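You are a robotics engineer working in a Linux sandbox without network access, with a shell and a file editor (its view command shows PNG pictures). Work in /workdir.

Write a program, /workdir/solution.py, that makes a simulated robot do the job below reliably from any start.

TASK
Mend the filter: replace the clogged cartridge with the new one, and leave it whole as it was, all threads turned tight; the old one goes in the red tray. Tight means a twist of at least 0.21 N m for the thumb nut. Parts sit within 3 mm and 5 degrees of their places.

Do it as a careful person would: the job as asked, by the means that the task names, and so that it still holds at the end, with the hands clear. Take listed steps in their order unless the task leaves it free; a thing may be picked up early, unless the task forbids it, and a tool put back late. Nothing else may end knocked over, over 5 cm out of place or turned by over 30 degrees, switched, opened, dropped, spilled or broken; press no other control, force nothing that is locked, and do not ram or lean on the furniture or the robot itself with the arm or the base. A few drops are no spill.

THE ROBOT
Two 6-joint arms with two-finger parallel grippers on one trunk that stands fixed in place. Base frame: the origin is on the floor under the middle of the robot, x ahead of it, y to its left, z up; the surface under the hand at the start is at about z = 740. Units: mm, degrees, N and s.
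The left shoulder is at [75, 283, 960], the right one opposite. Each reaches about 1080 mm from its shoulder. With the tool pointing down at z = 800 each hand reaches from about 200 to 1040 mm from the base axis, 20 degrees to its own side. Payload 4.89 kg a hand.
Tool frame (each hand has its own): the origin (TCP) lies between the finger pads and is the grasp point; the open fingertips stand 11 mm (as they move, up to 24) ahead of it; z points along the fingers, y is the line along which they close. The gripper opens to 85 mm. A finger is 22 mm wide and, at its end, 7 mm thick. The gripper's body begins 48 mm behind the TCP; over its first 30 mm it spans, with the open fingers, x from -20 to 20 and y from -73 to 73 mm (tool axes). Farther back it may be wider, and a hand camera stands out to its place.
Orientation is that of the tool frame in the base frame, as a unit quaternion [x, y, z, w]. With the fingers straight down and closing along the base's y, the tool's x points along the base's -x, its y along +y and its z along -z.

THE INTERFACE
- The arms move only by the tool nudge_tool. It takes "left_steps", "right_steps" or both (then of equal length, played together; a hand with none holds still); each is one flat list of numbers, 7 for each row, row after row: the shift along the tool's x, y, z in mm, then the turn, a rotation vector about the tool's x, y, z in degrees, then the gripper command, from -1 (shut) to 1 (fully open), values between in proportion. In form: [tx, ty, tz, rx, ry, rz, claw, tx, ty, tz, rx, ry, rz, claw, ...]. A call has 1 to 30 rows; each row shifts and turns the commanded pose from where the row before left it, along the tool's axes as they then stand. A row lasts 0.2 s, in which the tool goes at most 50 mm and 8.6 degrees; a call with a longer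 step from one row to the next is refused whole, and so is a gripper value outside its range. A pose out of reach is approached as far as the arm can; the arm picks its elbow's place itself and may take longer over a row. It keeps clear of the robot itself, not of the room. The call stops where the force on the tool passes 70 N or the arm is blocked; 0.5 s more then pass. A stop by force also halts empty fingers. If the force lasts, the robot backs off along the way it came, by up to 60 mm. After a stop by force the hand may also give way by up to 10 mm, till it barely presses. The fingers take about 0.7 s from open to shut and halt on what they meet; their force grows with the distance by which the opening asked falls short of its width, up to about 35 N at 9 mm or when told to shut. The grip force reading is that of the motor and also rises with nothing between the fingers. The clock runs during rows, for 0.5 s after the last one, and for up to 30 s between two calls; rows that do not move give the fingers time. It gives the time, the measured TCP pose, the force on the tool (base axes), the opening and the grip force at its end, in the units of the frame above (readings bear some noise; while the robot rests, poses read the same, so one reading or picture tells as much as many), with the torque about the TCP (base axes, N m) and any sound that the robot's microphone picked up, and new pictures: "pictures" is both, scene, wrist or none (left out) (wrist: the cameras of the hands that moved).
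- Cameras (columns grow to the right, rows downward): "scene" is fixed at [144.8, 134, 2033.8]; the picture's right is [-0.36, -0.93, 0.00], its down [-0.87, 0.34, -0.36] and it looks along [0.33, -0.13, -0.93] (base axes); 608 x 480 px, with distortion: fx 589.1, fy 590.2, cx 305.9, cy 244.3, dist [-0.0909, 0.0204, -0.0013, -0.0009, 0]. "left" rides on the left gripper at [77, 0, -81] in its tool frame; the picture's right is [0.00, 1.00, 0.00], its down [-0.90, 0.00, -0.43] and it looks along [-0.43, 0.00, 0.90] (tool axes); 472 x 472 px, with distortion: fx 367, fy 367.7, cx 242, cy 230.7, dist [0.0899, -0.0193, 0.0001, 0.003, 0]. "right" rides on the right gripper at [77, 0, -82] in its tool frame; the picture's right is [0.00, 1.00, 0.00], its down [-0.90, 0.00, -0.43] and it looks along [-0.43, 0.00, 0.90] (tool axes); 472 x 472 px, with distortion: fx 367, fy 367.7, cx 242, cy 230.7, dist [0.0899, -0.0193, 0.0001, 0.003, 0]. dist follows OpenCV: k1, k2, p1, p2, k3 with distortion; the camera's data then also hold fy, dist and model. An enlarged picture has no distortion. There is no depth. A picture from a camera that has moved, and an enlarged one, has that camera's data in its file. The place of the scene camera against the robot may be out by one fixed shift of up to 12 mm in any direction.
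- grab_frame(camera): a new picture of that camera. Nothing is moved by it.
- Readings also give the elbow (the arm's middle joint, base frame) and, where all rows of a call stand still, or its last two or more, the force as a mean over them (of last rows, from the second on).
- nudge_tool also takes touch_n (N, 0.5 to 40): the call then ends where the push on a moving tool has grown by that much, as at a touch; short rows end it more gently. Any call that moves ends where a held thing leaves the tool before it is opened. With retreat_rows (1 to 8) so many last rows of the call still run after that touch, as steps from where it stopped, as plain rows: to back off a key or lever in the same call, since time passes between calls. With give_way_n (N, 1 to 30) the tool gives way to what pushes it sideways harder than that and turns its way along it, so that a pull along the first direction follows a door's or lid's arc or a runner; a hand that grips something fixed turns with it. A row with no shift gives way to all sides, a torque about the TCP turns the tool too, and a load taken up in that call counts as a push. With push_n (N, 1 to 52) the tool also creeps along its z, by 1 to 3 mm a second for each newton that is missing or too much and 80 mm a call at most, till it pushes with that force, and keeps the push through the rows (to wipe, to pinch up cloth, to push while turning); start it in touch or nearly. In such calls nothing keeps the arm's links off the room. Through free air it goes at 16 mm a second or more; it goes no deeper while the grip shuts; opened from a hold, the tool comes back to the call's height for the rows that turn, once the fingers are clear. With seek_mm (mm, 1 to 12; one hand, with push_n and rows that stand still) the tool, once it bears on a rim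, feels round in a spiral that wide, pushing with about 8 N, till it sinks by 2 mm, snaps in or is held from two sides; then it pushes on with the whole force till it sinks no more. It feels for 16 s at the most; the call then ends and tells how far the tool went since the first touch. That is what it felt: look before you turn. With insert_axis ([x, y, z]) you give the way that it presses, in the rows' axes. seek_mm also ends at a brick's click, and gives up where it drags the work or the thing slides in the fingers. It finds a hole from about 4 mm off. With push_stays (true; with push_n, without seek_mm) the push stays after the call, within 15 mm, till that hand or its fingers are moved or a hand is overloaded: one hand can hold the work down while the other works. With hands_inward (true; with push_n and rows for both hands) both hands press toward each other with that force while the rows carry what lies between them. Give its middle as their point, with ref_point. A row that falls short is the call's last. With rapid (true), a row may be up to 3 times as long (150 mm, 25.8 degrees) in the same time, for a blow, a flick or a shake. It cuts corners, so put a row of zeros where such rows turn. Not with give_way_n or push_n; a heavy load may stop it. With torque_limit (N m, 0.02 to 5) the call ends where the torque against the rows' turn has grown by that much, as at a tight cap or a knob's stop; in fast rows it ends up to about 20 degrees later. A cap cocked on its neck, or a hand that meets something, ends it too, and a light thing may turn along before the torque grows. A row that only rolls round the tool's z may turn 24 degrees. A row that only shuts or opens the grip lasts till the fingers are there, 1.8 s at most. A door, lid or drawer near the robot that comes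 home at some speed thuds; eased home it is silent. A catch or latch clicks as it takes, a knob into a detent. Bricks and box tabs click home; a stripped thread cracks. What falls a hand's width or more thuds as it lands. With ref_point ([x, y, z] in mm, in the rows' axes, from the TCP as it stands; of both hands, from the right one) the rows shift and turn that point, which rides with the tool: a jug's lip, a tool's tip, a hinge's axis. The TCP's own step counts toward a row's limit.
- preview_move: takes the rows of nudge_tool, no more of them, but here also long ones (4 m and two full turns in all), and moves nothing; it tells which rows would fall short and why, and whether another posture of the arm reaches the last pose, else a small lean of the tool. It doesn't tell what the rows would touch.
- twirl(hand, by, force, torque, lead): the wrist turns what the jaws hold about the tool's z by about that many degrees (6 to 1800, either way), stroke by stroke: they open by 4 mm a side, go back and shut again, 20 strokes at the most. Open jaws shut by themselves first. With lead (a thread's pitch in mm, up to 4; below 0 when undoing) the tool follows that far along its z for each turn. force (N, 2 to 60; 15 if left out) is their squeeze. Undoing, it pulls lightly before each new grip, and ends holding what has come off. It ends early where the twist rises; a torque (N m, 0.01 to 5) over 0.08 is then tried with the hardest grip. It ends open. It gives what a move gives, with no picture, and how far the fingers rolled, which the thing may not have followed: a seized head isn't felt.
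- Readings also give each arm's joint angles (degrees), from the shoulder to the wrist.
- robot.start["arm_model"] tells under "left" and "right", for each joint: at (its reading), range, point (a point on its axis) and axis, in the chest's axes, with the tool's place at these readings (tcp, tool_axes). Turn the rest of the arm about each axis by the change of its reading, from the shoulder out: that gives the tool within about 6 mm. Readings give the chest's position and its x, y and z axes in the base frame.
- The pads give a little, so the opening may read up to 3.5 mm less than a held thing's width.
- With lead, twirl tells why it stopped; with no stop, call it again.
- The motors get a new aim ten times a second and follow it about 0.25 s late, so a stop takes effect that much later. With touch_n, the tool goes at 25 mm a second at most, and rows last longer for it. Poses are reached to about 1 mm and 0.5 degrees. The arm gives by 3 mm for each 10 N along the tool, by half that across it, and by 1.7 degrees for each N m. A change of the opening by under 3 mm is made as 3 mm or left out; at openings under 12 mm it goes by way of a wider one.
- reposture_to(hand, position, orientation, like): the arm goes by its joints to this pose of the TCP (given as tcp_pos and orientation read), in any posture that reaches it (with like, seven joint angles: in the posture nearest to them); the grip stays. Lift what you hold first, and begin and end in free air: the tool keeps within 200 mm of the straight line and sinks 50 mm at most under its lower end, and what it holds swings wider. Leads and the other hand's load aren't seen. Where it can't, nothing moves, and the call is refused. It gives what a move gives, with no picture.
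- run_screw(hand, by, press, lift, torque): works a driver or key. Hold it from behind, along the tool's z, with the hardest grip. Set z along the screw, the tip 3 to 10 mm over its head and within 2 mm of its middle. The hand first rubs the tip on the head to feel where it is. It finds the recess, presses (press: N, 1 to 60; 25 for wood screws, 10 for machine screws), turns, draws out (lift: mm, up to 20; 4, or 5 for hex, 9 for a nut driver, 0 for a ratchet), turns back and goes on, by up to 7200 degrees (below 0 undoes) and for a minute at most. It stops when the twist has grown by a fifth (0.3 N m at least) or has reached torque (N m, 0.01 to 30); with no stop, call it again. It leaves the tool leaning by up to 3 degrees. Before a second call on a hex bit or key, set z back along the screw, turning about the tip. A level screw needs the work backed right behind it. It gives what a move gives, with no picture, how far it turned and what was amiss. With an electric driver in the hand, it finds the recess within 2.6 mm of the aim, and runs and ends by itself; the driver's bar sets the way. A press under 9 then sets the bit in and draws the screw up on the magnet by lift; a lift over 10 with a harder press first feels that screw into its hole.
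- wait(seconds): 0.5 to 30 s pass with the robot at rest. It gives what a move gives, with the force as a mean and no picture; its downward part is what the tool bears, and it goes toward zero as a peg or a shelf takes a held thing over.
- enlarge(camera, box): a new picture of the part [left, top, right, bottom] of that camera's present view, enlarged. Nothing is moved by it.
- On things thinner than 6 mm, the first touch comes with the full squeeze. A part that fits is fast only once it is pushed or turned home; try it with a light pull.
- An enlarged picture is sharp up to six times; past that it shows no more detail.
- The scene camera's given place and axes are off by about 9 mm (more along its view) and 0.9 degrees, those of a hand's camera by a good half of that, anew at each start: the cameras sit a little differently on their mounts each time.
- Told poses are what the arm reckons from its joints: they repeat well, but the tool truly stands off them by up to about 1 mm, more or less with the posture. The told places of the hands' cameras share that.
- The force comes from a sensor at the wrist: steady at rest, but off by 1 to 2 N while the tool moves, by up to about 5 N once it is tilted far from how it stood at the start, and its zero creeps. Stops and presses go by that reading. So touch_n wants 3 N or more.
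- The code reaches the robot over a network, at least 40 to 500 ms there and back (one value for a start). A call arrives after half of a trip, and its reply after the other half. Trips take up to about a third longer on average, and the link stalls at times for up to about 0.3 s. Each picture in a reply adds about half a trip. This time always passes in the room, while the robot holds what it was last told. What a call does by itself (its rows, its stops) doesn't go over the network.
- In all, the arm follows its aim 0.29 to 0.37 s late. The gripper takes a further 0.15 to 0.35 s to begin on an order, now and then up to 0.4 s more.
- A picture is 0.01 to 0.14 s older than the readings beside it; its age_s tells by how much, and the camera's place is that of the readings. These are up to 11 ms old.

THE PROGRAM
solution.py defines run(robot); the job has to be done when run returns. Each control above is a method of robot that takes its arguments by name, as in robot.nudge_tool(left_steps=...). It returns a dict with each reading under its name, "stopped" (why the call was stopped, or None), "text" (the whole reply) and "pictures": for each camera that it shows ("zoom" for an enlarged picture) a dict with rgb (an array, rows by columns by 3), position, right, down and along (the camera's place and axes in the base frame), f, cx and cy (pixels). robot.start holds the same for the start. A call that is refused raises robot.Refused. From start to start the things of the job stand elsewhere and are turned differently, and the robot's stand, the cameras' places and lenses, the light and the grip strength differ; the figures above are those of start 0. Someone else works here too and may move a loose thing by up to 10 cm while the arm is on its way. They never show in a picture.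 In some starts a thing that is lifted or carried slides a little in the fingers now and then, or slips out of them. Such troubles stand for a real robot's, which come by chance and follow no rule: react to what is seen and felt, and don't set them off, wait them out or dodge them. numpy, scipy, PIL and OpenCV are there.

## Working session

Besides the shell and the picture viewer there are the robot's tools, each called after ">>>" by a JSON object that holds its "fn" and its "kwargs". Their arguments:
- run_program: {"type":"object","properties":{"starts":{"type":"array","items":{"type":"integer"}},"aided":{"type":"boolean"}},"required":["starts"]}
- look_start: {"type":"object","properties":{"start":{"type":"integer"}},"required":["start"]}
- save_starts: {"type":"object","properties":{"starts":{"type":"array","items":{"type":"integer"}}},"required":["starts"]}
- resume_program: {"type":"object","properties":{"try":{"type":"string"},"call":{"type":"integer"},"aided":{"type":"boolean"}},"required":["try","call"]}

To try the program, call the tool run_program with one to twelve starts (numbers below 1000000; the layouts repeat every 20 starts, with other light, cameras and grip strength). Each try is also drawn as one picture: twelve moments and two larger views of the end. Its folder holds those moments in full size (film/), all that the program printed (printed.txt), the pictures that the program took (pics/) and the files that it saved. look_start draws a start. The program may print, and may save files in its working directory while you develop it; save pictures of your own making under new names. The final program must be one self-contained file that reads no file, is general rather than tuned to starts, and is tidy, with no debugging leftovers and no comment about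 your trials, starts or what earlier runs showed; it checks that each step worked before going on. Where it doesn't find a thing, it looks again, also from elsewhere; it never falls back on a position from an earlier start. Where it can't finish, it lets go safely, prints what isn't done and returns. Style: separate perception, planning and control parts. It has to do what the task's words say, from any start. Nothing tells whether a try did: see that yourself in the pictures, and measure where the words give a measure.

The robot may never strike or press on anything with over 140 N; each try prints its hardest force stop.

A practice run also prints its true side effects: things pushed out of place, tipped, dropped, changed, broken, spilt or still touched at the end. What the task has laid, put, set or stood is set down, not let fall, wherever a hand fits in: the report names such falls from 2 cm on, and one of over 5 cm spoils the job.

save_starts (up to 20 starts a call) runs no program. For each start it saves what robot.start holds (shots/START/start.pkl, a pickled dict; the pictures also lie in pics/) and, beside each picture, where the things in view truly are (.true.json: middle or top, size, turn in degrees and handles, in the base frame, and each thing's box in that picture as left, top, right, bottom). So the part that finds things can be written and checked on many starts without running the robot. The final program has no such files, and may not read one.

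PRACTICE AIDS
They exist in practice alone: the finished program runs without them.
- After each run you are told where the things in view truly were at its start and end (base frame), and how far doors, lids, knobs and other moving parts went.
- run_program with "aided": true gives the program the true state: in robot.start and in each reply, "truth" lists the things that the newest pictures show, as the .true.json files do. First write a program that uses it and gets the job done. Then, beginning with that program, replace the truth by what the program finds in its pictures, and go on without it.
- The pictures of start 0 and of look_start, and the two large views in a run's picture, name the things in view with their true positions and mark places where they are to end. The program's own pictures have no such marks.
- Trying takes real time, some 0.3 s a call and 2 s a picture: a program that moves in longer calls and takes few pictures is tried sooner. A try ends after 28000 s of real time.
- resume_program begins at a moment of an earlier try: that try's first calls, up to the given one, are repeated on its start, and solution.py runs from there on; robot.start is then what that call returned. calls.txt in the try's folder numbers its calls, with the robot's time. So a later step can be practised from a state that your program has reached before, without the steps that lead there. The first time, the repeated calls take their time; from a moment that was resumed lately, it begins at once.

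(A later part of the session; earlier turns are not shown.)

```bash
cd /workdir && cat src/c_plan.py src/d_arm.py
```

```text
# ---------------------------------------------------------------------------------------------
# Planning
# ---------------------------------------------------------------------------------------------

YAW_RANGE = 125.0  # the wrist can take any yaw within this, anywhere over the bench
TRAVEL = 195.0     # heights over the bench top: of an empty hand's TCP on its way,
CARRY = 157.0      # of a carried thing's underside,
OVERVIEW = 330.0   # and of the TCP for a wide view
TIP_FROM, TIP_TO = 60.0, -30.0  # the tool's tilts before and after a quarter turn of what it holds
UP = np.array([0.0, 0.0, 1.0])


def tool_pose(point, yaw, tilt=0.0):
    """The tool pointing down, turned by yaw about the vertical, then tilted about its closing line, camera upward."""
    return pose(point, (0, 0, yaw)) @ pose(turn=(0, 180 + tilt, 0))


def forward(yaw):
    """The level direction in which the tool's x, and its camera, stand out."""
    return tool_pose((0, 0, 0), yaw)[:3, 0]


def rows_between(poses, claw):
    """The flat list of rows that leads the tool through these poses."""
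    rows = []
    for before, after in zip(poses, poses[1:]):
        change = np.linalg.inv(before) @ after
        rows += [*change[:3, 3], *Rotation.from_matrix(change[:3, :3]).as_rotvec(degrees=True), claw]
    return [float(value) for value in rows]


def straight_way(start, end, step, turn=8.0, pivot=(0, 0, 0)):
    """Poses from one (x, y, z, yaw, tilt) to another, without the first; the pivot, a tool's point, goes straight."""
    first, last = (np.r_[apply(tool_pose(state[:3], *state[3:]), pivot), state[3:]] for state in (start, end))
    change = last - first
    count = max(1, math.ceil(np.linalg.norm(change[:3]) / step), math.ceil(np.linalg.norm(change[3:]) / turn))
    return [tool_pose(state[:3], *state[3:]) @ pose(np.negative(pivot))
            for state in np.linspace(first, last, count + 1)[1:]]


def yaws_like(yaw, period):
    """The yaws that are as good as this one and that the wrist can take."""
    return [yaw + k * period for k in range(-24, 25) if abs(yaw + k * period) <= YAW_RANGE]


def nearest(options, wanted):
    return min(options, key=lambda option: abs(option - wanted))


def postures(part, level):
    """The ways in which a part can rest at this level with its middle over the origin, in lists of like ones."""
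    def resting(turn, yaws):
        turned = pose(turn=turn) @ pose((0, 0, -part.middle))
        height = level - apply(turned, part.hull)[:, 2].min()
        return [pose((0, 0, height), (0, 0, yaw)) @ turned for yaw in yaws]

    if part.period:
        return [resting((0, 0, 0), np.arange(0, part.period, 10))]
    if part is SLEEVE:
        return [resting((0, 0, 0), [0]), resting((0, 90, 0), np.arange(0, 180, 10))]
    return [resting((0, 0, 0), [0]), resting((0, 180, 0), [0]), resting((0, 90, 0), np.arange(0, 360, 15))]


def grasp_point(part, place, yaw, tilt):
    """Where the TCP goes to take a part; a tilted finger takes it with its lower corner."""
    if is_upright(place) and not tilt:
        return place[:3, 3] + part.grip * UP
    middle = apply(place, (0, 0, part.middle))
    tip = middle - UP * min(12, middle[2] - apply(place, part.hull)[:, 2].min() - 2)
    if tilt:
        tip += forward(yaw) * (-2.5 if is_lying(place) else 1)
    return apply(tool_pose(tip, yaw, tilt), (11 if tilt else 0, 0, -fingertip(part.width)))


def pillars_of(part, place):
    """Upright cylinders (x, y, radius, top) that cover a part, or the tray's walls."""
    top = apply(place, part.hull)[:, 2].max()
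    if part is TRAY:
        wall = [(along, side) for along in range(-60, 61, 10) for side in (-63, 63)]
        spots, radius = [(x, y, 0) for x, y in wall] + [(y, x, 0) for x, y in wall], 5
    elif part is BAR:
        spots, radius = [(x, 0, 0) for x in range(-64, 65, 16)], 15
    else:
        spots, radius = [(0, 0, part.middle)], part.width / 2
    return [(x, y, radius, top) for x, y, _ in apply(place, spots)]


def crowding(tool, opening, pillars, clearance):
    """How hemmed in the open hand is at this pose: by the known pillars, and by whatever else was seen."""
    inner, tip = opening / 2, fingertip(opening)
    fingers = [(x, side * (inner + y), tip) for x in (-11, 0, 11) for y in (0, 8) for side in (-1, 1)]
    body = [(x, side * y, z) for x in (-20, 20) for side in (-1, 1)
            for y, z in ((inner + 20, -15), (73, -48), (45, -48), (15, -48))]
    body += [(x, y, -80) for x in (-38, 38) for y in (-25, 0, 25)]
    body += [(x, y, -62) for x in (60, 80, 100) for y in (-22, 0, 22)]
    points = apply(tool, fingers + body)
    pillars = np.asarray(pillars)
    gaps = np.linalg.norm(points[:, None, :2] - pillars[:, :2], axis=2) - pillars[:, 2]
    depth = np.clip(np.minimum(8 - gaps, pillars[:, 3] + 6 - points[:, None, 2]), 0, None)
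    room = clearance(points)
    return (depth.max(1).sum() + np.maximum(0, 6 - room[:len(fingers)]).sum()
            + 0.01 * np.maximum(0, 15 - room[len(fingers):]).sum())


def grasp_options(part, place, wanted, pillars, clearance):
    """The (yaw, tilt) to take a part with, the best first. A lying one is best taken with its underside forward."""
    if is_lying(place):
        yaws = yaws_like(heading(place[:3, 2]), 180)
        wanted = wrap(heading(place[:3, 2]))
    else:
        yaws = yaws_like(heading(place[:3, 0]), 180) if part.period else yaws_like(wanted, 15)

    def cost(option):
        tool = tool_pose(grasp_point(part, place, *option), *option)
        return crowding(tool, open_width(part), pillars, clearance) + 0.08 * abs(option[0] - wanted) + 0.5 * option[1]

    return sorted([(yaw, tilt) for yaw in yaws for tilt in (0.0, 35.0)], key=cost)


def open_width(part):
    return part.width + 16


def bench_spots(frame, outward):
    """A grid of places in front of the filter and to this side of it."""
    spots = np.array([frame[:3, 3] + (ahead, outward * aside, 0)
                      for ahead in range(-200, 41, 10) for aside in range(-120, 381, 10)])
    return spots[spots[:, 0] > 345]


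def parking_spots(part, frame, outward, yaw, pillars, clearance):
    """Free places for a part that leave room for the hand, the best first."""
    spots = bench_spots(frame, outward)
    length = np.ptp(part.hull[:, 0]) - part.width
    spine = np.linspace(-length / 2, length / 2, 5)[:, None] * forward(yaw)
    room = clearance(spots[:, None] + spine).min(1) - part.width / 2
    merit = np.minimum(room, 55) - 0.1 * np.linalg.norm(spots - frame[:3, 3] - (0, 120 * outward, 0), axis=1)
    best = [k for k in np.argsort(-merit) if room[k] > 20][:150]
    costs = {k: crowding(tool_pose(spots[k] + part.grip * UP, yaw), 85, pillars, clearance) - merit[k] for k in best}
    return [spots[k] for k in sorted(best, key=costs.get)]


def turning_spots(frame, outward, pillars, clearance):
    """Places and yaws where the hand has room to swing sideways for a quarter turn, the best first."""
    spots = bench_spots(frame, outward)
    pillars = np.array([pillar for pillar in pillars if pillar[3] > frame[2, 3] + 30])
    options = []
    for yaw in (-90, 90):
        near = spots[:, None] + np.linspace(-60, 40, 5)[:, None] * forward(yaw)
        far = spots[:, None] + np.linspace(-260, 150, 15)[:, None] * forward(yaw)
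        gaps = np.linalg.norm(far[:, :, None, :2] - pillars[:, :2], axis=3) - pillars[:, 2]
        room = np.minimum(clearance(near).min(1) + 20, gaps.min((1, 2)))
        merit = np.minimum(room, 95) - 0.05 * np.linalg.norm(spots - frame[:3, 3], axis=1)
        options += [(merit[k], spots[k], yaw) for k in np.flatnonzero(room > 60)]
    return [option[1:] for option in sorted(options, key=lambda option: -option[0])]


def search_points(near):
    """Places on the bench to look at, the nearest to this one first."""
    points = [np.array([x, y], float) for x in (380, 600) for y in (-480, -240, 0, 240, 480)]
    return sorted(points, key=lambda point: np.linalg.norm(point - near[:2]))


# ---------------------------------------------------------------------------------------------
# Control of one arm
# ---------------------------------------------------------------------------------------------


class Mishap(Exception):
    """A step went wrong in a way that another try may put right."""


class Failure(Exception):
    """The job can't go on."""


class Arm:
    """One arm. Rows act on the commanded pose, so that pose is kept here as the aim."""

    def __init__(self, robot, side):
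        self.robot, self.side = robot, side
        self.outward = 1 if side == "left" else -1
        model = robot.start["arm_model"][side]
        self.roll_sign = np.sign(np.dot(model["axis"][-1], model["tool_axes"][2]))
        self.roll_limit = model["range"][-1][1] - 10
        self.mount = np.eye(4)  # the camera's true pose against its told one
        self.frame = None       # the filter's frame as this arm reckons it
        self.part = None        # what the fingers hold,
        self.hold = None        # and its pose in the tool's frame
        self.claw = 1.0
        self._read(robot.start)
        self.aim = self.tool.copy()

    def _read(self, reply):
        self.tool = pose(reply[f"{self.side}_tcp_pos"])
        self.tool[:3, :3] = Rotation.from_quat(reply[f"{self.side}_orientation"]).as_matrix()
        self.opening = reply[f"{self.side}_opening"]
        self.lift_force = reply[f"{self.side}_contact_force"][2]
        self.twist = reply[f"{self.side}_moment"][2]  # grows as the hand meets resistance turning clockwise
        self.wrist = self.roll_sign * reply[f"{self.side}_joint angles"][-1]  # grows clockwise from above

    @property
    def state(self):
        """The aim as (x, y, z, yaw, tilt), with the yaw counted the way the wrist is wound."""
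        yaw = wrap(heading(self.aim[:3, 1]) - 90 + self.wrist) - self.wrist
        pointing = tool_pose((0, 0, 0), yaw)[:3, :3].T @ self.aim[:3, 2]
        return np.r_[self.aim[:3, 3], yaw, math.degrees(math.atan2(pointing[0], pointing[2]))]

    @property
    def point(self):
        return self.aim[:3, 3].copy()

    @property
    def bench(self):
        return BENCH if self.frame is None else self.frame[2, 3]

    @property
    def load(self):
        """The pose of the held part."""
        return self.tool @ self.hold

    @property
    def underside(self):
        """The height of the held part's lowest point."""
        return apply(self.load, self.part.hull)[:, 2].min()

    def _nudge(self, poses, **options):
        reply = self.robot.nudge_tool(**{f"{self.side}_steps": rows_between([self.aim] + poses, self.claw)}, **options)
        self._read(reply)
        stopped = reply["stopped"]
        if self.part and (self.opening < self.part.width - 5 or "left the tool" in (stopped or "")):
            self.part, self.aim = None, self.tool.copy()
            raise Mishap("it slipped out of the fingers")
        return stopped

    def follow(self, poses, pause=0, **limit):
        """Lead the aim through these poses. Tells whether the given limit, a touch or a torque, ended the way early."""
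        poses = list(poses) + [poses[-1]] * pause
        for first in range(0, len(poses), 30):
            chunk = poses[first:first + 30]
            if self._nudge(chunk, **limit):
                self.aim = self.tool.copy()
                if not limit:
                    raise Mishap("the arm was held up")
                return True
            self.aim = chunk[-1].copy()
        return False

    def go(self, point, yaw=None, tilt=None, step=45.0, pivot=(0, 0, 0), pause=0, **limit):
        start = self.state
        end = np.r_[point, start[3] if yaw is None else yaw, start[4] if tilt is None else tilt]
        return self.follow(straight_way(start, end, step, pivot=pivot), pause, **limit)

    def rise(self, by, **options):
        return self.go(self.point + by * UP, **options)

    def travel(self, point, yaw, tilt=0.0):
        """Go up and across to a point, or to as low over it as is clear of all that stands on the bench."""
        clear = self.bench + TRAVEL
        if self.part:
            clear = max(clear - 12, self.bench + CARRY + self.tool[2, 3] - self.underside)
        if self.point[2] < clear - 3:
            self.rise(clear - self.point[2], step=18 if self.part else 30)
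        target = np.r_[point[:2], max(clear, point[2])]
        for _ in range(3):
            self.go(target, yaw, tilt, step=25 if self.part else 45)
            self.aim = self.tool.copy()
            if np.linalg.norm(self.point - target) < 3:
                return
        raise Mishap("the arm doesn't get there")

    def settle(self, point, offset=(0, 0, 0)):
        """In free air, bring a point of the tool's frame closely over this point, going by the readings."""
        for _ in range(2):
            error = (point - apply(self.tool, offset)) * (1, 1, 0)
            if np.linalg.norm(error) < 0.6:
                return
            self.aim[:2, 3] = self.tool[:2, 3]
            self.go(self.point + error, step=10)

    def can_reach(self, *states):
        """Whether the arm can go through these (x, y, z, yaw, tilt) one after the other."""
        states = [self.state] + [np.asarray(state, float) for state in states]
        way = [place for start, end in zip(states, states[1:]) for place in straight_way(start, end, 300, 60)]
        reply = self.robot.preview_move(**{f"{self.side}_steps": rows_between([self.aim] + way, self.claw)})
        return "fall short" not in reply["text"]

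    def roll(self, angle, rate=24.0, advance=0.0, pause=0, **limit):
        """Turn clockwise about the tool's z, going ahead by so much on the way."""
        count = max(1, math.ceil(abs(angle) / (rate - 0.01)))
        shares = np.arange(1, count + 1) / count
        return self.follow([self.aim @ pose((0, 0, advance * s), (0, 0, angle * s)) for s in shares], pause, **limit)

    def wind_to(self, wrist):
        self.roll(wrist - self.wrist)

    def open_to(self, opening):
        self.part = None
        self.claw = float(np.clip(opening / 42.5 - 1, -1, 1))
        if abs(self.opening - opening) > 1.5:
            self.follow([self.aim])

    def close_on(self, part):
        """Shut the fingers; tells whether they hold something as wide as this part."""
        self.claw = -1.0
        self.follow([self.aim])
        return -4 < self.opening - part.width < 2.5

    def seek(self, width):
        """Let the held part feel its way off a rim and into its seat."""
        self._nudge([self.aim] * 2, push_n=6, seek_mm=width)
        self.aim = self.tool.copy()

    def look(self, past_load=False):
        picture = self.robot.grab_frame(camera=self.side)["pictures"][self.side]
        view = View(picture, self.tool, self.opening, self.mount)
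        if past_load and self.part:
            view.hide(apply(self.load, self.part.hull))
        return view

    def regauge(self, way=-UP, offsets=(0, 6, 12, 18)):
        """Look how the load sits in the fingers, in which it may have slid."""
        hold = gauge(self.look(), self.part, self.hold, way, offsets)
        if hold is not None:
            self.hold = hold

    def lower(self, level, clear):
        """Lower the load, by touch from the clear height on; gives how far it stays over the level."""
        if self.underside > clear + 5:
            self.rise(clear - self.underside, step=15)
        if self.underside > level + 15:
            self.regauge()
        touched = self.underside > level + 15 and self.rise(level + 6 - self.underside, step=5, touch_n=4)
        if not (touched or self.rise(level - 22 - self.underside, step=2, touch_n=4)):
            raise Mishap("it doesn't come to bear")
        if abs(self.underside - level) > 2:
            self.regauge()
        return self.underside - level

    def release(self):
        self.open_to(open_width(self.part))
        self.rise(70, step=15)

    def tip_over(self, part, place, yaw):
        """Give a part that rests between the fingers a quarter turn, its forward side down; ends holding it."""
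        self.open_to(part.width + 5)
        point = grasp_point(part, place, yaw, TIP_FROM)
        if self.go(point, yaw, TIP_FROM, step=5, pivot=(0, 0, fingertip(part.width)), touch_n=12):
            raise Mishap("the hand has no room to tilt")
        if not self.close_on(part):
            raise Mishap("the fingers lost it while tilting")
        self.part, self.hold = part, np.linalg.inv(self.tool) @ place
        self.rise(25, step=8)
        pivot = apply(self.hold, (0, 0, part.middle))
        point = apply(tool_pose(apply(self.aim, pivot), yaw, TIP_TO), -pivot)
        if self.go(point, yaw, TIP_TO, pivot=pivot, touch_n=12):
            raise Mishap("the hand has no room to tilt")
        self.lower(self.bench, self.bench + 40)
```

```bash
cd /workdir && cat src/e_job.py src/z_dev.py
```

```text
# ---------------------------------------------------------------------------------------------
# The job
# ---------------------------------------------------------------------------------------------

TIGHT = 0.31  # the twist that the nuts are given: half as much again as is asked
TRIES = 8


@dataclass(eq=False)
class Item:
    """A loose part of the filter, and what is known of it."""
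    part: Part
    seat: tuple               # in the filter's frame
    rim: float                # height of the first thing that it may meet on its way down to the seat
    seated: bool = True
    place: np.ndarray = None  # its pose where it was last known to be, off its seat
    spot: np.ndarray = None   # a free place on the bench for it
    rise: float = 0.0         # of a nut: how far up its thread it is,
    free_run: float = 0.0     # and the turn from its seat that its thread is known to last


class Job:
    def __init__(self, robot):
        self.left, self.right = Arm(robot, "left"), Arm(robot, "right")
        self.arm = self.right   # the one at work
        self.main = self.right  # the one on the tray's side
        self.nuts = [Item(NUT, (side * STUD_OFFSET, 0, NUT_SEAT), STUD_TIP) for side in (-1, 1)]
        self.bar = Item(BAR, (0, 0, BAR_SEAT), STUD_TIP)
        self.lid = Item(LID, (0, 0, LID_SEAT), LID_SEAT + 8)
        self.sleeve = Item(SLEEVE, (0, 0, SEAT), SEAT + 60)
        self.old = Item(OLD, (0, 0, SEAT), SEAT + 12)
        self.new = Item(NEW, (0, 0, SEAT), SEAT + 12, seated=False)
        self.tray = Item(TRAY, (0, 0, 0), 0, seated=False)
        self.items = self.nuts + [self.bar, self.lid, self.sleeve, self.old, self.new, self.tray]

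    def steps(self):
        first, second = self.nuts
        return [
            ("find the filter, the tray and the new cartridge", self.survey),
            ("take the first nut off", self.handle, first, self.park),
            ("take the second nut off", self.handle, second, self.park),
            ("take the bar off", self.handle, self.bar, self.park),
            ("take the lid off", self.handle, self.lid, self.park),
            ("take the sleeve off", self.handle, self.sleeve, self.park),
            ("put the clogged cartridge in the tray", self.handle, self.old, self.put_in_tray),
            ("fit the new cartridge", self.handle, self.new, self.fit),
            ("fit the sleeve", self.handle, self.sleeve, self.fit),
            ("fit the lid", self.handle, self.lid, self.fit),
            ("fit the bar", self.handle, self.bar, self.fit),
            ("screw the first nut on", self.handle, first, self.screw_on),
            ("screw the second nut on", self.handle, second, self.screw_on),
            ("tighten the second nut", self.tighten, second),
            ("tighten the first nut", self.tighten, first),
            ("try the second nut again", self.tighten, second),
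            ("check the filter and the tray", self.check),
        ]

    # Sharing the bench between the arms

    def rest(self, arm):
        middle = 0 if self.main.frame is None else self.main.frame[1, 3]
        point = np.array([430, arm.outward * max(420, arm.outward * middle + 350), arm.bench + OVERVIEW])
        if np.linalg.norm(arm.point - point) > 20:
            arm.travel(point, 0)

    def other(self, arm):
        return self.left if arm is self.right else self.right

    def use(self, arm):
        self.rest(self.other(arm))
        self.arm = arm
        return arm

    def arm_for(self, point):
        """The arm with a load; else the main one, unless the point lies well over on the other one's side."""
        if self.arm.part:
            return self.arm
        return self.main if self.main.outward * point[1] > -150 else self.other(self.main)

    def seat_yaw(self, arm):
        """The yaw at which the fingers pass between the posts."""
        return nearest(yaws_like(heading(arm.frame[:3, 0]), 180), -90 * arm.outward)

    def pillars(self, without=None):
        """What is known to stand on the bench."""
        frame = self.arm.frame
        result = [(*apply(frame, nut.seat)[:2], 7, frame[2, 3] + STUD_TIP) for nut in self.nuts]
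        for item in self.items:
            place = frame @ pose(item.seat) if item.seated else item.place
            if item is not without and place is not None:
                result += pillars_of(item.part, place)
        return result

    # Finding things

    def overlook(self, arm, point):
        """A wide view of the bench round this point, from as high as the arm can get there; or None."""
        self.use(arm)
        for height in (OVERVIEW, OVERVIEW - 50):
            place = np.array([max(point[0], 370), point[1], arm.bench + height])
            if arm.can_reach((*place, 0, 0)):
                arm.travel(place, 0)
                if not arm.part:
                    arm.open_to(85)
                return arm.look(past_load=True)
        return None

    def survey(self):
        middle = self.find_filter()
        for arm in (self.left, self.right):
            self.measure_filter(self.use(arm), middle)
            middle = arm.frame[:3, 3]
        self.tray.place = pose(middle + (0, -250, 0))
        self.search(self.tray)
        self.main = self.left if self.tray.place[1, 3] > middle[1] else self.right
        self.new.place = pose(middle - (0, 200 * self.main.outward, 0))
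        self.search(self.new)

    def find_filter(self):
        for point in [np.array([500, 0])] + search_points(np.array([500, 0])):
            view = self.overlook(self.left if point[1] >= 0 else self.right, point)
            pair = view and find_nut_pair(view, BENCH)
            if pair:
                return (pair[0] + pair[1]) / 2
        raise Failure("the filter wasn't found")

    def measure_filter(self, arm, middle):
        """Look at the nuts from all round and touch the bar: that places both the filter and the hand's camera."""
        sightings = []
        for yaws in ((0, -120, -45, 45, 120, 0), (20, -100, -25, 65, 100, -20)):
            for yaw, height in zip(yaws, (255, 200, 225, 200, 225, 195)):
                arm.travel(np.r_[middle[:2], BENCH + height], yaw)
                view = arm.look()
                pair = find_nut_pair(view, BENCH)
                if pair:
                    sightings.append((view, pair))
            if len(sightings) >= 5:
                _, frame, error = calibrate(sightings, BENCH)
                if error < 0.8:
                    break
        else:
            raise Failure("the nuts weren't seen well enough")
        arm.travel(frame[:3, 3], heading(frame[:3, 0]) - 90)
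        arm.open_to(30)
        top = NUT_SEAT + fingertip(30)
        if not (arm.rise(top + 8 - TRAVEL, step=5, touch_n=4) or arm.rise(-30, step=2, touch_n=4)):
            raise Failure("the bar wasn't felt")
        arm.mount, arm.frame, _ = calibrate(sightings, arm.tool[2, 3] - top)
        arm.rise(TRAVEL - top, step=20)
        arm.open_to(85)

    def sight(self, view, item):
        """Where this view shows an item, on the bench, in the tray or on the filter; or None."""
        part, frame = item.part, self.arm.frame
        around = cylinder(np.ptp(part.hull[:, 0]) / 2 + 15, 0, 0)
        taken = [other.place[:3, 3] for other in self.items if other is not item and other.part is part
                 and not other.seated]

        def lies_on(colour, level):
            def test(place):
                point = np.r_[apply(place, (0, 0, part.middle))[:2], frame[2, 3] + level]
                return (view.share(colour, point + around) > 0.3
                        and all(np.linalg.norm(point - other) > 15 for other in taken))
            return test

        found = [sighting for colour, level in (("bench", 0), ("red", TRAY_FLOOR))
                 for rests in postures(part, frame[2, 3] + level)
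                 for sighting in locate(view, part, rests, plausible=lies_on(colour, level)) if sighting[0] > 0.6]
        return max(found, key=lambda sighting: sighting[0], default=(0, None))[1]

    def search(self, item):
        """Look for an item where it is expected, and then all over the bench; gives the view that shows it."""
        near = item.place[:3, 3]
        for point in [near] + search_points(near):
            view = self.overlook(self.arm_for(point), point)
            place = view and self.sight(view, item)
            if place is not None:
                item.place = place
                return view
        raise Failure(f"the {item.part.name} wasn't found")

    def free_room(self, arm):
        """The clearance of the bench in front of the filter and on this arm's side of it."""
        middle = arm.frame[:3, 3] + (-90, 130 * arm.outward, 0)
        view = self.overlook(arm, middle)
        if view is None:
            raise Failure("the bench can't be overlooked")
        return clearance_map(view, arm.bench, middle)

    def choose_spot(self, item):
        arm, yaw = self.main, self.seat_yaw(self.main)
        clearance = self.free_room(arm)
        for spot in parking_spots(item.part, arm.frame, arm.outward, yaw, self.pillars(item), clearance)[:40:4]:
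            if arm.can_reach((*spot + item.part.grip * UP, yaw, 0)):
                return spot
        raise Failure(f"there is no room to put the {item.part.name} down")

    def choose_turning_spot(self, item):
        arm = self.arm
        clearance = self.free_room(arm)
        for spot, yaw in turning_spots(arm.frame, arm.outward, self.pillars(item), clearance)[:100:5]:
            if arm.can_reach(*((*spot + 25 * UP, yaw, tilt) for tilt in (0, TIP_FROM, TIP_TO))):
                return spot, yaw
        raise Failure(f"there is no room to stand the {item.part.name} up")

    # Taking things

    def handle(self, item, put):
        """Take an item from wherever it is and put it where it belongs, anew after each mishap."""
        for _ in range(TRIES):
            try:
                if self.arm.part is None:
                    self.take(item)
                put(item)
                return
            except Mishap as mishap:
                print(f"The {item.part.name}: {mishap}.")
                arm = self.arm
                if arm.part is None and arm.claw == -1:
                    item.seated, item.place = False, pose(np.r_[arm.point[:2], arm.bench])
                    arm.open_to(open_width(item.part))
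        raise Failure(f"the {item.part.name} couldn't be handled")

    def take(self, item):
        if item.seated:
            item.spot = self.choose_spot(item)
            self.unscrew(item) if item.part is NUT else self.take_from_seat(item)
        else:
            self.take_loose(item)
        item.seated, item.place = False, None
        self.arm.rise(20, step=8)

    def reach_seat(self, item, yaw):
        """Put the open fingers round a part on the filter."""
        arm = self.use(self.main)
        point = apply(arm.frame, item.seat) + (item.part.grip + item.rise) * UP
        arm.travel(point, yaw)
        arm.open_to(open_width(item.part))
        if arm.go(point, step=5, touch_n=6):
            raise Mishap("the hand met something over the filter")
        return arm

    def grip(self, part, place, point):
        """Shut the fingers on a part, with the TCP about at the planned point, and see how it sits in them."""
        arm = self.arm
        if not arm.close_on(part):
            raise Mishap("the fingers missed it")
        arm.part, arm.hold = part, np.linalg.inv(arm.aim) @ place
        arm.hold = pose(apply(np.linalg.inv(arm.tool), point) * (1, 0, 1)) @ arm.hold
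        arm.regauge(forward(arm.state[3]), (0, -5, 5))

    def take_from_seat(self, item):
        arm = self.reach_seat(item, self.seat_yaw(self.main))
        self.grip(item.part, arm.frame @ pose(item.seat), arm.point)

    def approach(self, item):
        """Bring the open hand over a loose item and look at it closely; gives the yaw and the tilt to take it with."""
        part = item.part
        view = self.search(item)
        arm = self.use(self.arm_for(item.place[:3, 3]))
        clearance = clearance_map(view, arm.bench, item.place[:3, 3], ignore=apply(item.place, part.hull))
        for _ in range(3):
            rough = item.place
            options = grasp_options(part, rough, self.seat_yaw(arm), self.pillars(item), clearance)
            yaw, tilt = next((option for option in options[:8]
                              if arm.can_reach((*grasp_point(part, rough, *option), *option))), options[0])
            point = grasp_point(part, rough, yaw, tilt)
            arm.travel(point, yaw, tilt)
            arm.open_to(open_width(part))
            if arm.go(point + 75 * UP, step=5, touch_n=6):
                raise Mishap("the hand met something on its way down")
            place = self.sight(arm.look(), item)
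            if place is None:
                raise Mishap("it isn't where it was seen")
            item.place = place
            if np.linalg.norm(grasp_point(part, place, yaw, tilt) - point) < 15 and is_lying(place) == is_lying(rough):
                if is_lying(place) or part.period:
                    axis = heading(place[:3, 2 if is_lying(place) else 0])
                    yaw += wrap(axis - yaw, 180)
                return yaw, tilt
        raise Mishap("it doesn't stay in one place")

    def pick(self, item, yaw, tilt):
        arm = self.arm
        point = grasp_point(item.part, item.place, yaw, tilt)
        arm.go(np.r_[point[:2], arm.point[2]], yaw, tilt, step=10)
        if arm.go(point, step=5, touch_n=6):
            raise Mishap("the hand met something on its way down")
        self.grip(item.part, item.place, point)

    def take_loose(self, item):
        """Take an item off the bench. One that has toppled, or that is hemmed in, is first stood up in the open."""
        for _ in range(5):
            yaw, tilt = self.approach(item)
            if is_upright(item.place) and not tilt:
                if item.place[2, 3] < self.arm.bench + 2:
                    item.spot = item.place[:3, 3]
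                self.pick(item, yaw, tilt)
                return
            print(f"The {item.part.name} has to be stood up.")
            spot, turning_yaw = self.choose_turning_spot(item)
            self.pick(item, *self.approach(item))
            self.stand_up(item, spot, turning_yaw)
        raise Mishap("it doesn't stand up")

    def stand_up(self, item, spot, yaw):
        arm, part = self.arm, item.part
        arm.rise(20, step=8)
        arm.travel(spot, yaw, arm.state[4])
        arm.lower(arm.bench, arm.bench + 30)
        for _ in range(2):
            place = pose((arm.bench - arm.underside) * UP) @ arm.load
            if is_upright(place) or (is_lying(place) and place[:3, 2] @ forward(yaw) > 0):
                break
            arm.tip_over(part, place, yaw)
        item.place = arm.load
        arm.release()

    # Putting things down

    def park(self, item):
        arm = self.arm
        arm.travel(item.spot, self.seat_yaw(arm))
        if abs(arm.lower(arm.bench, arm.bench + 30)) > 4:
            arm.travel(arm.point, self.seat_yaw(arm))
            item.spot = self.choose_spot(item)
            raise Mishap("something is in the way where it was to be put down")
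        item.place = arm.load
        arm.release()
        if self.sight(arm.look(), item) is None:
            raise Mishap("it isn't seen where it was put down")

    def put_in_tray(self, item):
        arm = self.arm
        arm.travel(self.tray.place[:3, 3] + (50, 0, 0), 0)
        place = self.sight(arm.look(past_load=True), self.tray)
        if place is None:
            self.search(self.tray)
        else:
            self.tray.place = place
        arm.travel(self.tray.place[:3, 3], 0)
        gap = arm.lower(arm.bench + TRAY_FLOOR, arm.bench + 55)
        if abs(gap) > 5 or arm.look(past_load=True).share("red", arm.load[:3, 3] + cylinder(32, 0, 0)) < 0.7:
            raise Mishap("it isn't on the tray's floor")
        item.place = arm.load
        arm.release()

    def insert(self, item, level):
        """Bring the load down on to its seat, till its underside is at this height over the bench."""
        arm = self.arm
        seat = apply(arm.frame, item.seat)
        level, rim = arm.bench + level, arm.bench + item.rim
        arm.travel(seat, self.seat_yaw(arm))
        arm.regauge()
        over = seat - arm.tool[:3, :3] @ arm.hold[:3, 3]
        if arm.underside > rim + 30:
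            arm.go(np.r_[over[:2], arm.point[2] + rim + 25 - arm.underside], step=15)
        if not arm.go(np.r_[over[:2], arm.point[2] + rim + 5 - arm.underside], step=5, touch_n=4):
            arm.settle(seat, arm.hold[:3, 3])
        gap = arm.lower(level, arm.underside)
        for width in (3, 5):
            if gap > 2.5:
                arm.seek(width)
                gap = arm.lower(level, arm.underside)
        if abs(gap) > 2.5:
            raise Mishap(f"it stays {gap:.0f} mm over its seat")
        item.seated = True

    def fit(self, item):
        self.insert(item, item.seat[2])
        self.arm.release()
        self.arm.look()

    # The nuts

    def grip_nut(self):
        if not self.arm.close_on(NUT):
            raise Mishap("the fingers don't find it on its stud")

    def unscrew(self, item):
        """Undo a nut stroke by stroke, till a light pull lifts it."""
        arm = self.reach_seat(item, 0)
        turned = 0.0
        for _ in range(14):
            arm.wind_to(arm.roll_limit)
            idle = arm.lift_force
            self.grip_nut()
            stroke = arm.wrist + arm.roll_limit
            arm.roll(-stroke, advance=-stroke / 360 * PITCH)
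            item.rise = min(THREAD_LENGTH, item.rise + stroke / 360 * PITCH)
            arm.rise(3.5, step=2, pause=2)
            if arm.lift_force > idle - 3.5:
                arm.part, arm.hold = NUT, np.linalg.inv(tool_pose(NUT.grip * UP, 0))
                return
            turned += stroke
            item.free_run = max(item.free_run, turned)
            arm.rise(-3.5, step=2)
            arm.open_to(NUT.width + 10)
        raise Failure("a nut doesn't come off")

    def screw_on(self, item):
        """Set a nut on its stud and run it down till it bears on the bar."""
        arm = self.arm
        self.insert(item, NUT_SEAT + THREAD_LENGTH)
        item.rise = THREAD_LENGTH
        seat = apply(arm.frame, item.seat) + NUT.grip * UP
        arm.rise(-1.2, step=2)
        turned = 0.0
        for _ in range(14):
            stroke = arm.roll_limit - arm.wrist
            quick = turned + stroke < item.free_run + 20
            advance = min(stroke / 360 * PITCH, item.rise)
            before = arm.wrist
            bears = arm.roll(stroke, 24 if quick else 7, advance, torque_limit=0.15 if quick else 0.08)
            turned += arm.wrist - before
            item.rise -= advance
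            arm.open_to(NUT.width + 10)
            if bears and turned < item.free_run - 90:
                raise Mishap("it binds on its thread")
            if bears:
                item.rise = 0.0
                return
            arm.go(seat + item.rise * UP)
            arm.wind_to(-arm.roll_limit)
            self.grip_nut()
        raise Mishap("it doesn't run down")

    def tighten(self, item):
        """Turn a nut on in small steps till the wrist feels the full twist."""
        arm = self.reach_seat(item, 90 * -self.main.outward)
        for _ in range(3):
            arm.wind_to(-100)
            arm.roll(0, pause=2)
            idle = arm.twist
            self.grip_nut()
            while arm.twist - idle < TIGHT and arm.wrist < 100:
                arm.roll(float(np.clip((TIGHT - arm.twist + idle) / 0.06, 1.5, 5)), pause=2)
            tight = arm.twist - idle >= TIGHT
            arm.open_to(open_width(NUT))
            if tight:
                return
        raise Failure("a nut doesn't come tight")

    def check(self):
        arm = self.use(self.main)
        arm.travel(arm.frame[:3, 3] + (0, 0, 210), 0)
        arm.open_to(85)
        arm.look()

    def withdraw(self):
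        for arm in (self.arm, self.other(self.arm)):
            self.rest(arm)


def run(robot):
    job = Job(robot)
    steps = job.steps()
    try:
        while steps:
            _, step, *arguments = steps[0]
            step(*arguments)
            del steps[0]
        print("The filter is mended.")
    except (Failure, Mishap, robot.Refused) as reason:
        print(f"Stopped: {reason}. Not done: {'; '.join(step[0] for step in steps)}.")
    job.withdraw()


# ======== development only ========
import builtins, pickle, traceback, time as _time
np.set_printoptions(suppress=True, precision=2, linewidth=250)
_log = open('log.txt', 'w')
_S = dict(n=0, t=0.0, calls=0, truth=[])
def log(*a): builtins.print(*a, file=_log, flush=True)
def print(*a): log('##', *a); builtins.print(f"[{_S['t']:.0f}]", *a)
def _wrap(owner, name, show=lambda r: r, before=None):
    f = getattr(owner, name) if owner else globals()[name]
    def g(*a, **k):
        if before: log('>>', name, before(*a, **k))
        r = f(*a, **k)
        if show: log('  =', name, show(r))
        return r
    setattr(owner, name, g) if owner else globals().__setitem__(name, g)
class _Robot:
    def __init__(s, r): s.r = r; s.start = r.start; s.Refused = r.Refused
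    def __getattr__(s, name):
        def f(**k):
            _S['calls'] += 1
            r = getattr(s.r, name)(**k)
            _S['t'] = r.get('clock', _S['t']); _S['last'] = r
            if name == 'preview_move' and 'short' in r['text']: log('    preview', r['text'][:200].replace('\n', ' | '))
            if name == 'nudge_tool':
                for l in r['text'].split('\n'):
                    if 'sound' in l or 'hear' in l: log('    SOUND', l[:150])
            return r
        return f
_follow = Arm.follow
def _state(s): return f"#{_S['calls']} t{_S['t']:.0f} {s.side[0]} {s.tool[:3,3]} yaw {s.state[3]:.0f} tilt {s.state[4]:.0f} w {s.wrist:.0f} d {(s.aim-s.tool)[:3,3]} op {s.opening} F {_S['last'][s.side+'_contact_force']} Mz {s.twist} {(_S['last']['stopped'] or '').split('):')[-1][:40]}"
def _f(s, poses, pause=0, **limit):
    try: return _follow(s, poses, pause, **limit)
    finally: log('   ', _state(s), limit or '')
Arm.follow = _f
_seek = Arm.seek
def _sk(s, w):
    try: return _seek(s, w)
    finally: log('    SEEK', _state(s), (_S['last']['stopped'] or '').split('):')[-1][40:])
Arm.seek = _sk
_vinit = View.__init__
def _vi(s, picture, tool, opening, mount):
    _vinit(s, picture, tool, opening, mount)
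    _S['n'] += 1; truth = _S['last'].get('truth', [])
    p = dict(picture); p.update(tcp=tool[:3, 3], R=tool[:3, :3], opening=opening, mount=mount, truth=truth)
    pickle.dump(p, open(f"v{_S['n']:03d}.pkl", 'wb'))
    log(f"    VIEW v{_S['n']:03d} #{_S['calls']}", '; '.join(f"{t['name'].split()[0][:3]}{t['name'].split()[-1][:3]} {np.array(t['centre']).astype(int).tolist()}" + (f" tilt {t['tilt']}" if t['tilt'] else '') for t in truth if 'centre' in t and t['name'] != 'leaflet' and np.linalg.norm(np.array(t['centre'][:2]) - tool[:2, 3]) < 130))
View.__init__ = _vi
_pl = lambda T: None if T is None else f"{T[:3,3]} z-axis {T[:3,2]} yaw {heading(T[:3,0]):.1f}"
_gauge = gauge
def gauge(view, part, hold, way, offsets):
    r = _gauge(view, part, hold, way, offsets); log('  = gauge', part.name, 'was', hold[:3, 3], 'now', None if r is None else r[:3, 3]); return r
_wrap(None, 'calibrate', lambda r: f"mount {r[0][:3,3]} frame {_pl(r[1])} err {r[2]:.2f}")
_wrap(None, 'grasp_options', lambda r: np.array(r[:3]).round().tolist())
_wrap(Job, 'sight', _pl)
_wrap(Arm, 'lower', lambda r: round(r, 1))
for _n in ('choose_spot', 'choose_turning_spot'): _wrap(Job, _n)
for _n in ('take', 'park', 'put_in_tray', 'insert', 'screw_on', 'tighten', 'stand_up'): _wrap(Job, _n, None, lambda s, item, *a, **k: item.part.name)
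_run = run
def run(robot):
    try: _run(_Robot(robot))
    except Exception: print(traceback.format_exc()[-900:])
    builtins.print('time', _S['t'], 'calls', _S['calls'])
```

```bash
cd /workdir && ls runs | tail -20 && ls runs/013_start4 | head -30 && cat dev/x1.py dev/load.py dev/vv.py && cat start0/pics/000_scene.true.json 2>/dev/null | head -50; ls shots | head -30
```

```text
009_start22
009_start23
009_start24
010_start16
010_start17
010_start24
010_start25
010_start26
010_start27
010_start28
010_start29
011_start0
012_start0
012_start1
012_start2
012_start3
013_start4
013_start5
013_start6
013_start7
calls.txt
film
film.png
log.txt
pics
printed.txt
solution.py
v001.pkl
v002.pkl
v003.pkl
v004.pkl
v005.pkl
v006.pkl
v007.pkl
v008.pkl
v009.pkl
v010.pkl
v011.pkl
v012.pkl
v013.pkl
v014.pkl
v015.pkl
v016.pkl
v017.pkl
v018.pkl
v019.pkl
v020.pkl
v021.pkl
v022.pkl
v023.pkl

# dev experiment: take apart, then turn each round part four quarter turns, with pictures of each posture
def _true(item, near):
    names={'lid':'filter lid','sleeve':'clear sleeve'}
    T=[t for t in _S['last'].get('truth',[]) if t['name']==names.get(item.part.name,item.part.name) and 'centre' in t]
    return min(T,key=lambda t:np.linalg.norm(np.array(t['centre'][:2])-near[:2]),default=None)
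_sight=Job.sight
def _steps(self):
    first,second=self.nuts
    def tumble(item):
        log('>> TUMBLE',item.part.name)
        arm=self.use(self.arm_for(item.place[:3,3])); spot,yaw=self.choose_turning_spot(item)
        point=grasp_point(item.part,item.place,90,0)
        arm.travel(point,self.seat_yaw(arm)); arm.open_to(open_width(item.part)); arm.go(point+75*UP); self.pick(item,self.seat_yaw(arm),0)
        arm.rise(20,step=8); arm.travel(spot,yaw); arm.lower(arm.bench,arm.bench+30)
        place=pose((arm.bench-arm.underside)*UP)@arm.load
        for k in range(4):
            arm.tip_over(item.part,place,yaw)
            place=pose((arm.bench-arm.underside)*UP)@arm.load
            mid=apply(place,(0,0,item.part.middle))
            if k%2==(item.part in (NEW,LID)) or True:
                arm.release()
                for (dx,dy,z,yw) in ((0,0,330,0),(0,0,110,yaw),(0,0,110,yaw/3)):
                    arm.travel(mid+(dx,dy,z-mid[2]+740),yw); arm.go(mid+(dx,dy,z-mid[2]+740)); v=arm.look(); _sight(self,v,item)
                t=_true(item,mid); log('POSTURE',item.part.name,k+1,'believed',mid,place[:3,2],'true',t and (t['centre'],t['tilt'],t['yaw']))
                if t: place=pose((np.array(t['centre'])-apply(place,(0,0,np.ptp(item.part.hull[:,2])/2)))*(1,1,0))@place
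                point=grasp_point(item.part,place,yaw,0); arm.go(point+70*UP,yaw); arm.go(point,step=5,touch_n=6)
        arm.rise(70); item.place=place
        item.spot=self.choose_spot(item) if item is not self.new else _S['home']
        point=grasp_point(item.part,item.place,90,0); self.use(arm)
        arm.travel(point,self.seat_yaw(arm)); arm.open_to(open_width(item.part)); arm.go(point+75*UP); self.pick(item,self.seat_yaw(arm),0); arm.rise(20,step=8); park(item)
    def park(item):
        try: self.park(item)
        except Mishap as m:
            if 'seen where' not in str(m): raise
            print(m)
    def safe(item):
        try: tumble(item)
        except Mishap as m: print('tumble failed',item.part.name,m); self.arm.open_to(open_width(item.part))
    def home(): _S['home']=self.new.place[:3,3]
    return [('s',self.survey),('h',home),('n',safe,self.new)]+[('t',self.handle,i,park) for i in (first,second,self.bar,self.lid,self.sleeve)]+[('n',safe,i) for i in (self.sleeve,self.lid,first)]
Job.steps=_steps
import glob,pickle,time,sys
for _f in sorted(glob.glob('/workdir/src/[a-y]_*.py')): exec(compile(open(_f).read(),_f,'exec'))
np.set_printoptions(suppress=True,precision=2,linewidth=220)
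def toolof(p):
    if 'tcp' in p:
        T=np.eye(4); T[:3,:3]=p['R']; T[:3,3]=p['tcp']; return T
    C=np.eye(4); C[:3,:3]=np.column_stack([p['right'],p['down'],p['along']]); C[:3,3]=p['position']
    M=np.eye(4); M[:3,:3]=np.column_stack([[0,1,0],[-.903,0,-.43],[-.43,0,.903]]); M[:3,3]=[77,0,-82]
    return C@np.linalg.inv(M)
def view(path,mount=None,opening=None):
    p=pickle.load(open(path+'.pkl','rb')); v=View(p,toolof(p),opening or p.get('opening',85),p.get('mount',np.eye(4)) if mount is None else mount); v.p=p; v.tool=toolof(p); return v
def true(p,name): return [np.array(t['centre']) for t in p['truth'] if t['name']==name and 'centre' in t]
COL={'bench':(90,90,60),'black':(0,255,0),'pale':(255,255,255),'blue':(0,0,255),'red':(255,0,0),'brown':(140,60,140),'orange':(255,160,0)}
def classes(v):
    im=np.zeros(v.rgb.shape,np.uint8); im[v.seen==0]=(40,40,40)
    for k,c in COL.items(): im[v.masks[k]>0]=c
    return im
def draw(v,items=(),s=1):
    im=cv2.resize(np.clip(v.rgb,0,255).astype(np.uint8),None,fx=s,fy=s,interpolation=cv2.INTER_CUBIC)
    for part,place in items:
        for sh in part.shapes:
            _,px,_=v.outline(apply(place,sh.points),96)
            for q in px: cv2.circle(im,tuple(((q+.5)*s-.5).round().astype(int).tolist()),0 if s==1 else 1,(0,255,0),-1)
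    for c in cv2.findContours(v.seen,cv2.RETR_LIST,cv2.CHAIN_APPROX_NONE)[0]: cv2.drawContours(im,[(c*s).astype(np.int32)],-1,(255,0,255),1)
    return im
def sheet(ims,cols=4,name='/workdir/v.png',scale=1):
    ims=list(ims)+[np.zeros_like(ims[0])]*(-len(ims)%cols)
    W=np.vstack([np.hstack(ims[i:i+cols]) for i in range(0,len(ims),cols)])
    if scale!=1: W=cv2.resize(W,None,fx=scale,fy=scale,interpolation=cv2.INTER_AREA)
    cv2.imwrite(name,W[...,::-1])
# usage: vv.py run n1 n2 ... [c] : montage of logged views (c = add class maps)
from load import *
d='/workdir/runs/'+sys.argv[1]; ims=[]
for n in sys.argv[2:]:
    if n=='c': continue
    if '/' in n: d='/workdir/runs/'+n.split('/')[0]; n=n.split('/')[1]
    v=view(f'{d}/v{int(n):03d}'); im=draw(v); cv2.putText(im,n,(12,28),0,0.7,(0,255,255),2); ims.append(im)
    if 'c' in sys.argv: ims.append(classes(v))
sheet(ims,cols=min(4,len(ims)),scale=0.75)
0
1
10
11
12
13
14
15
16
17
18
19
2
3
4
5
6
7
8
9
```

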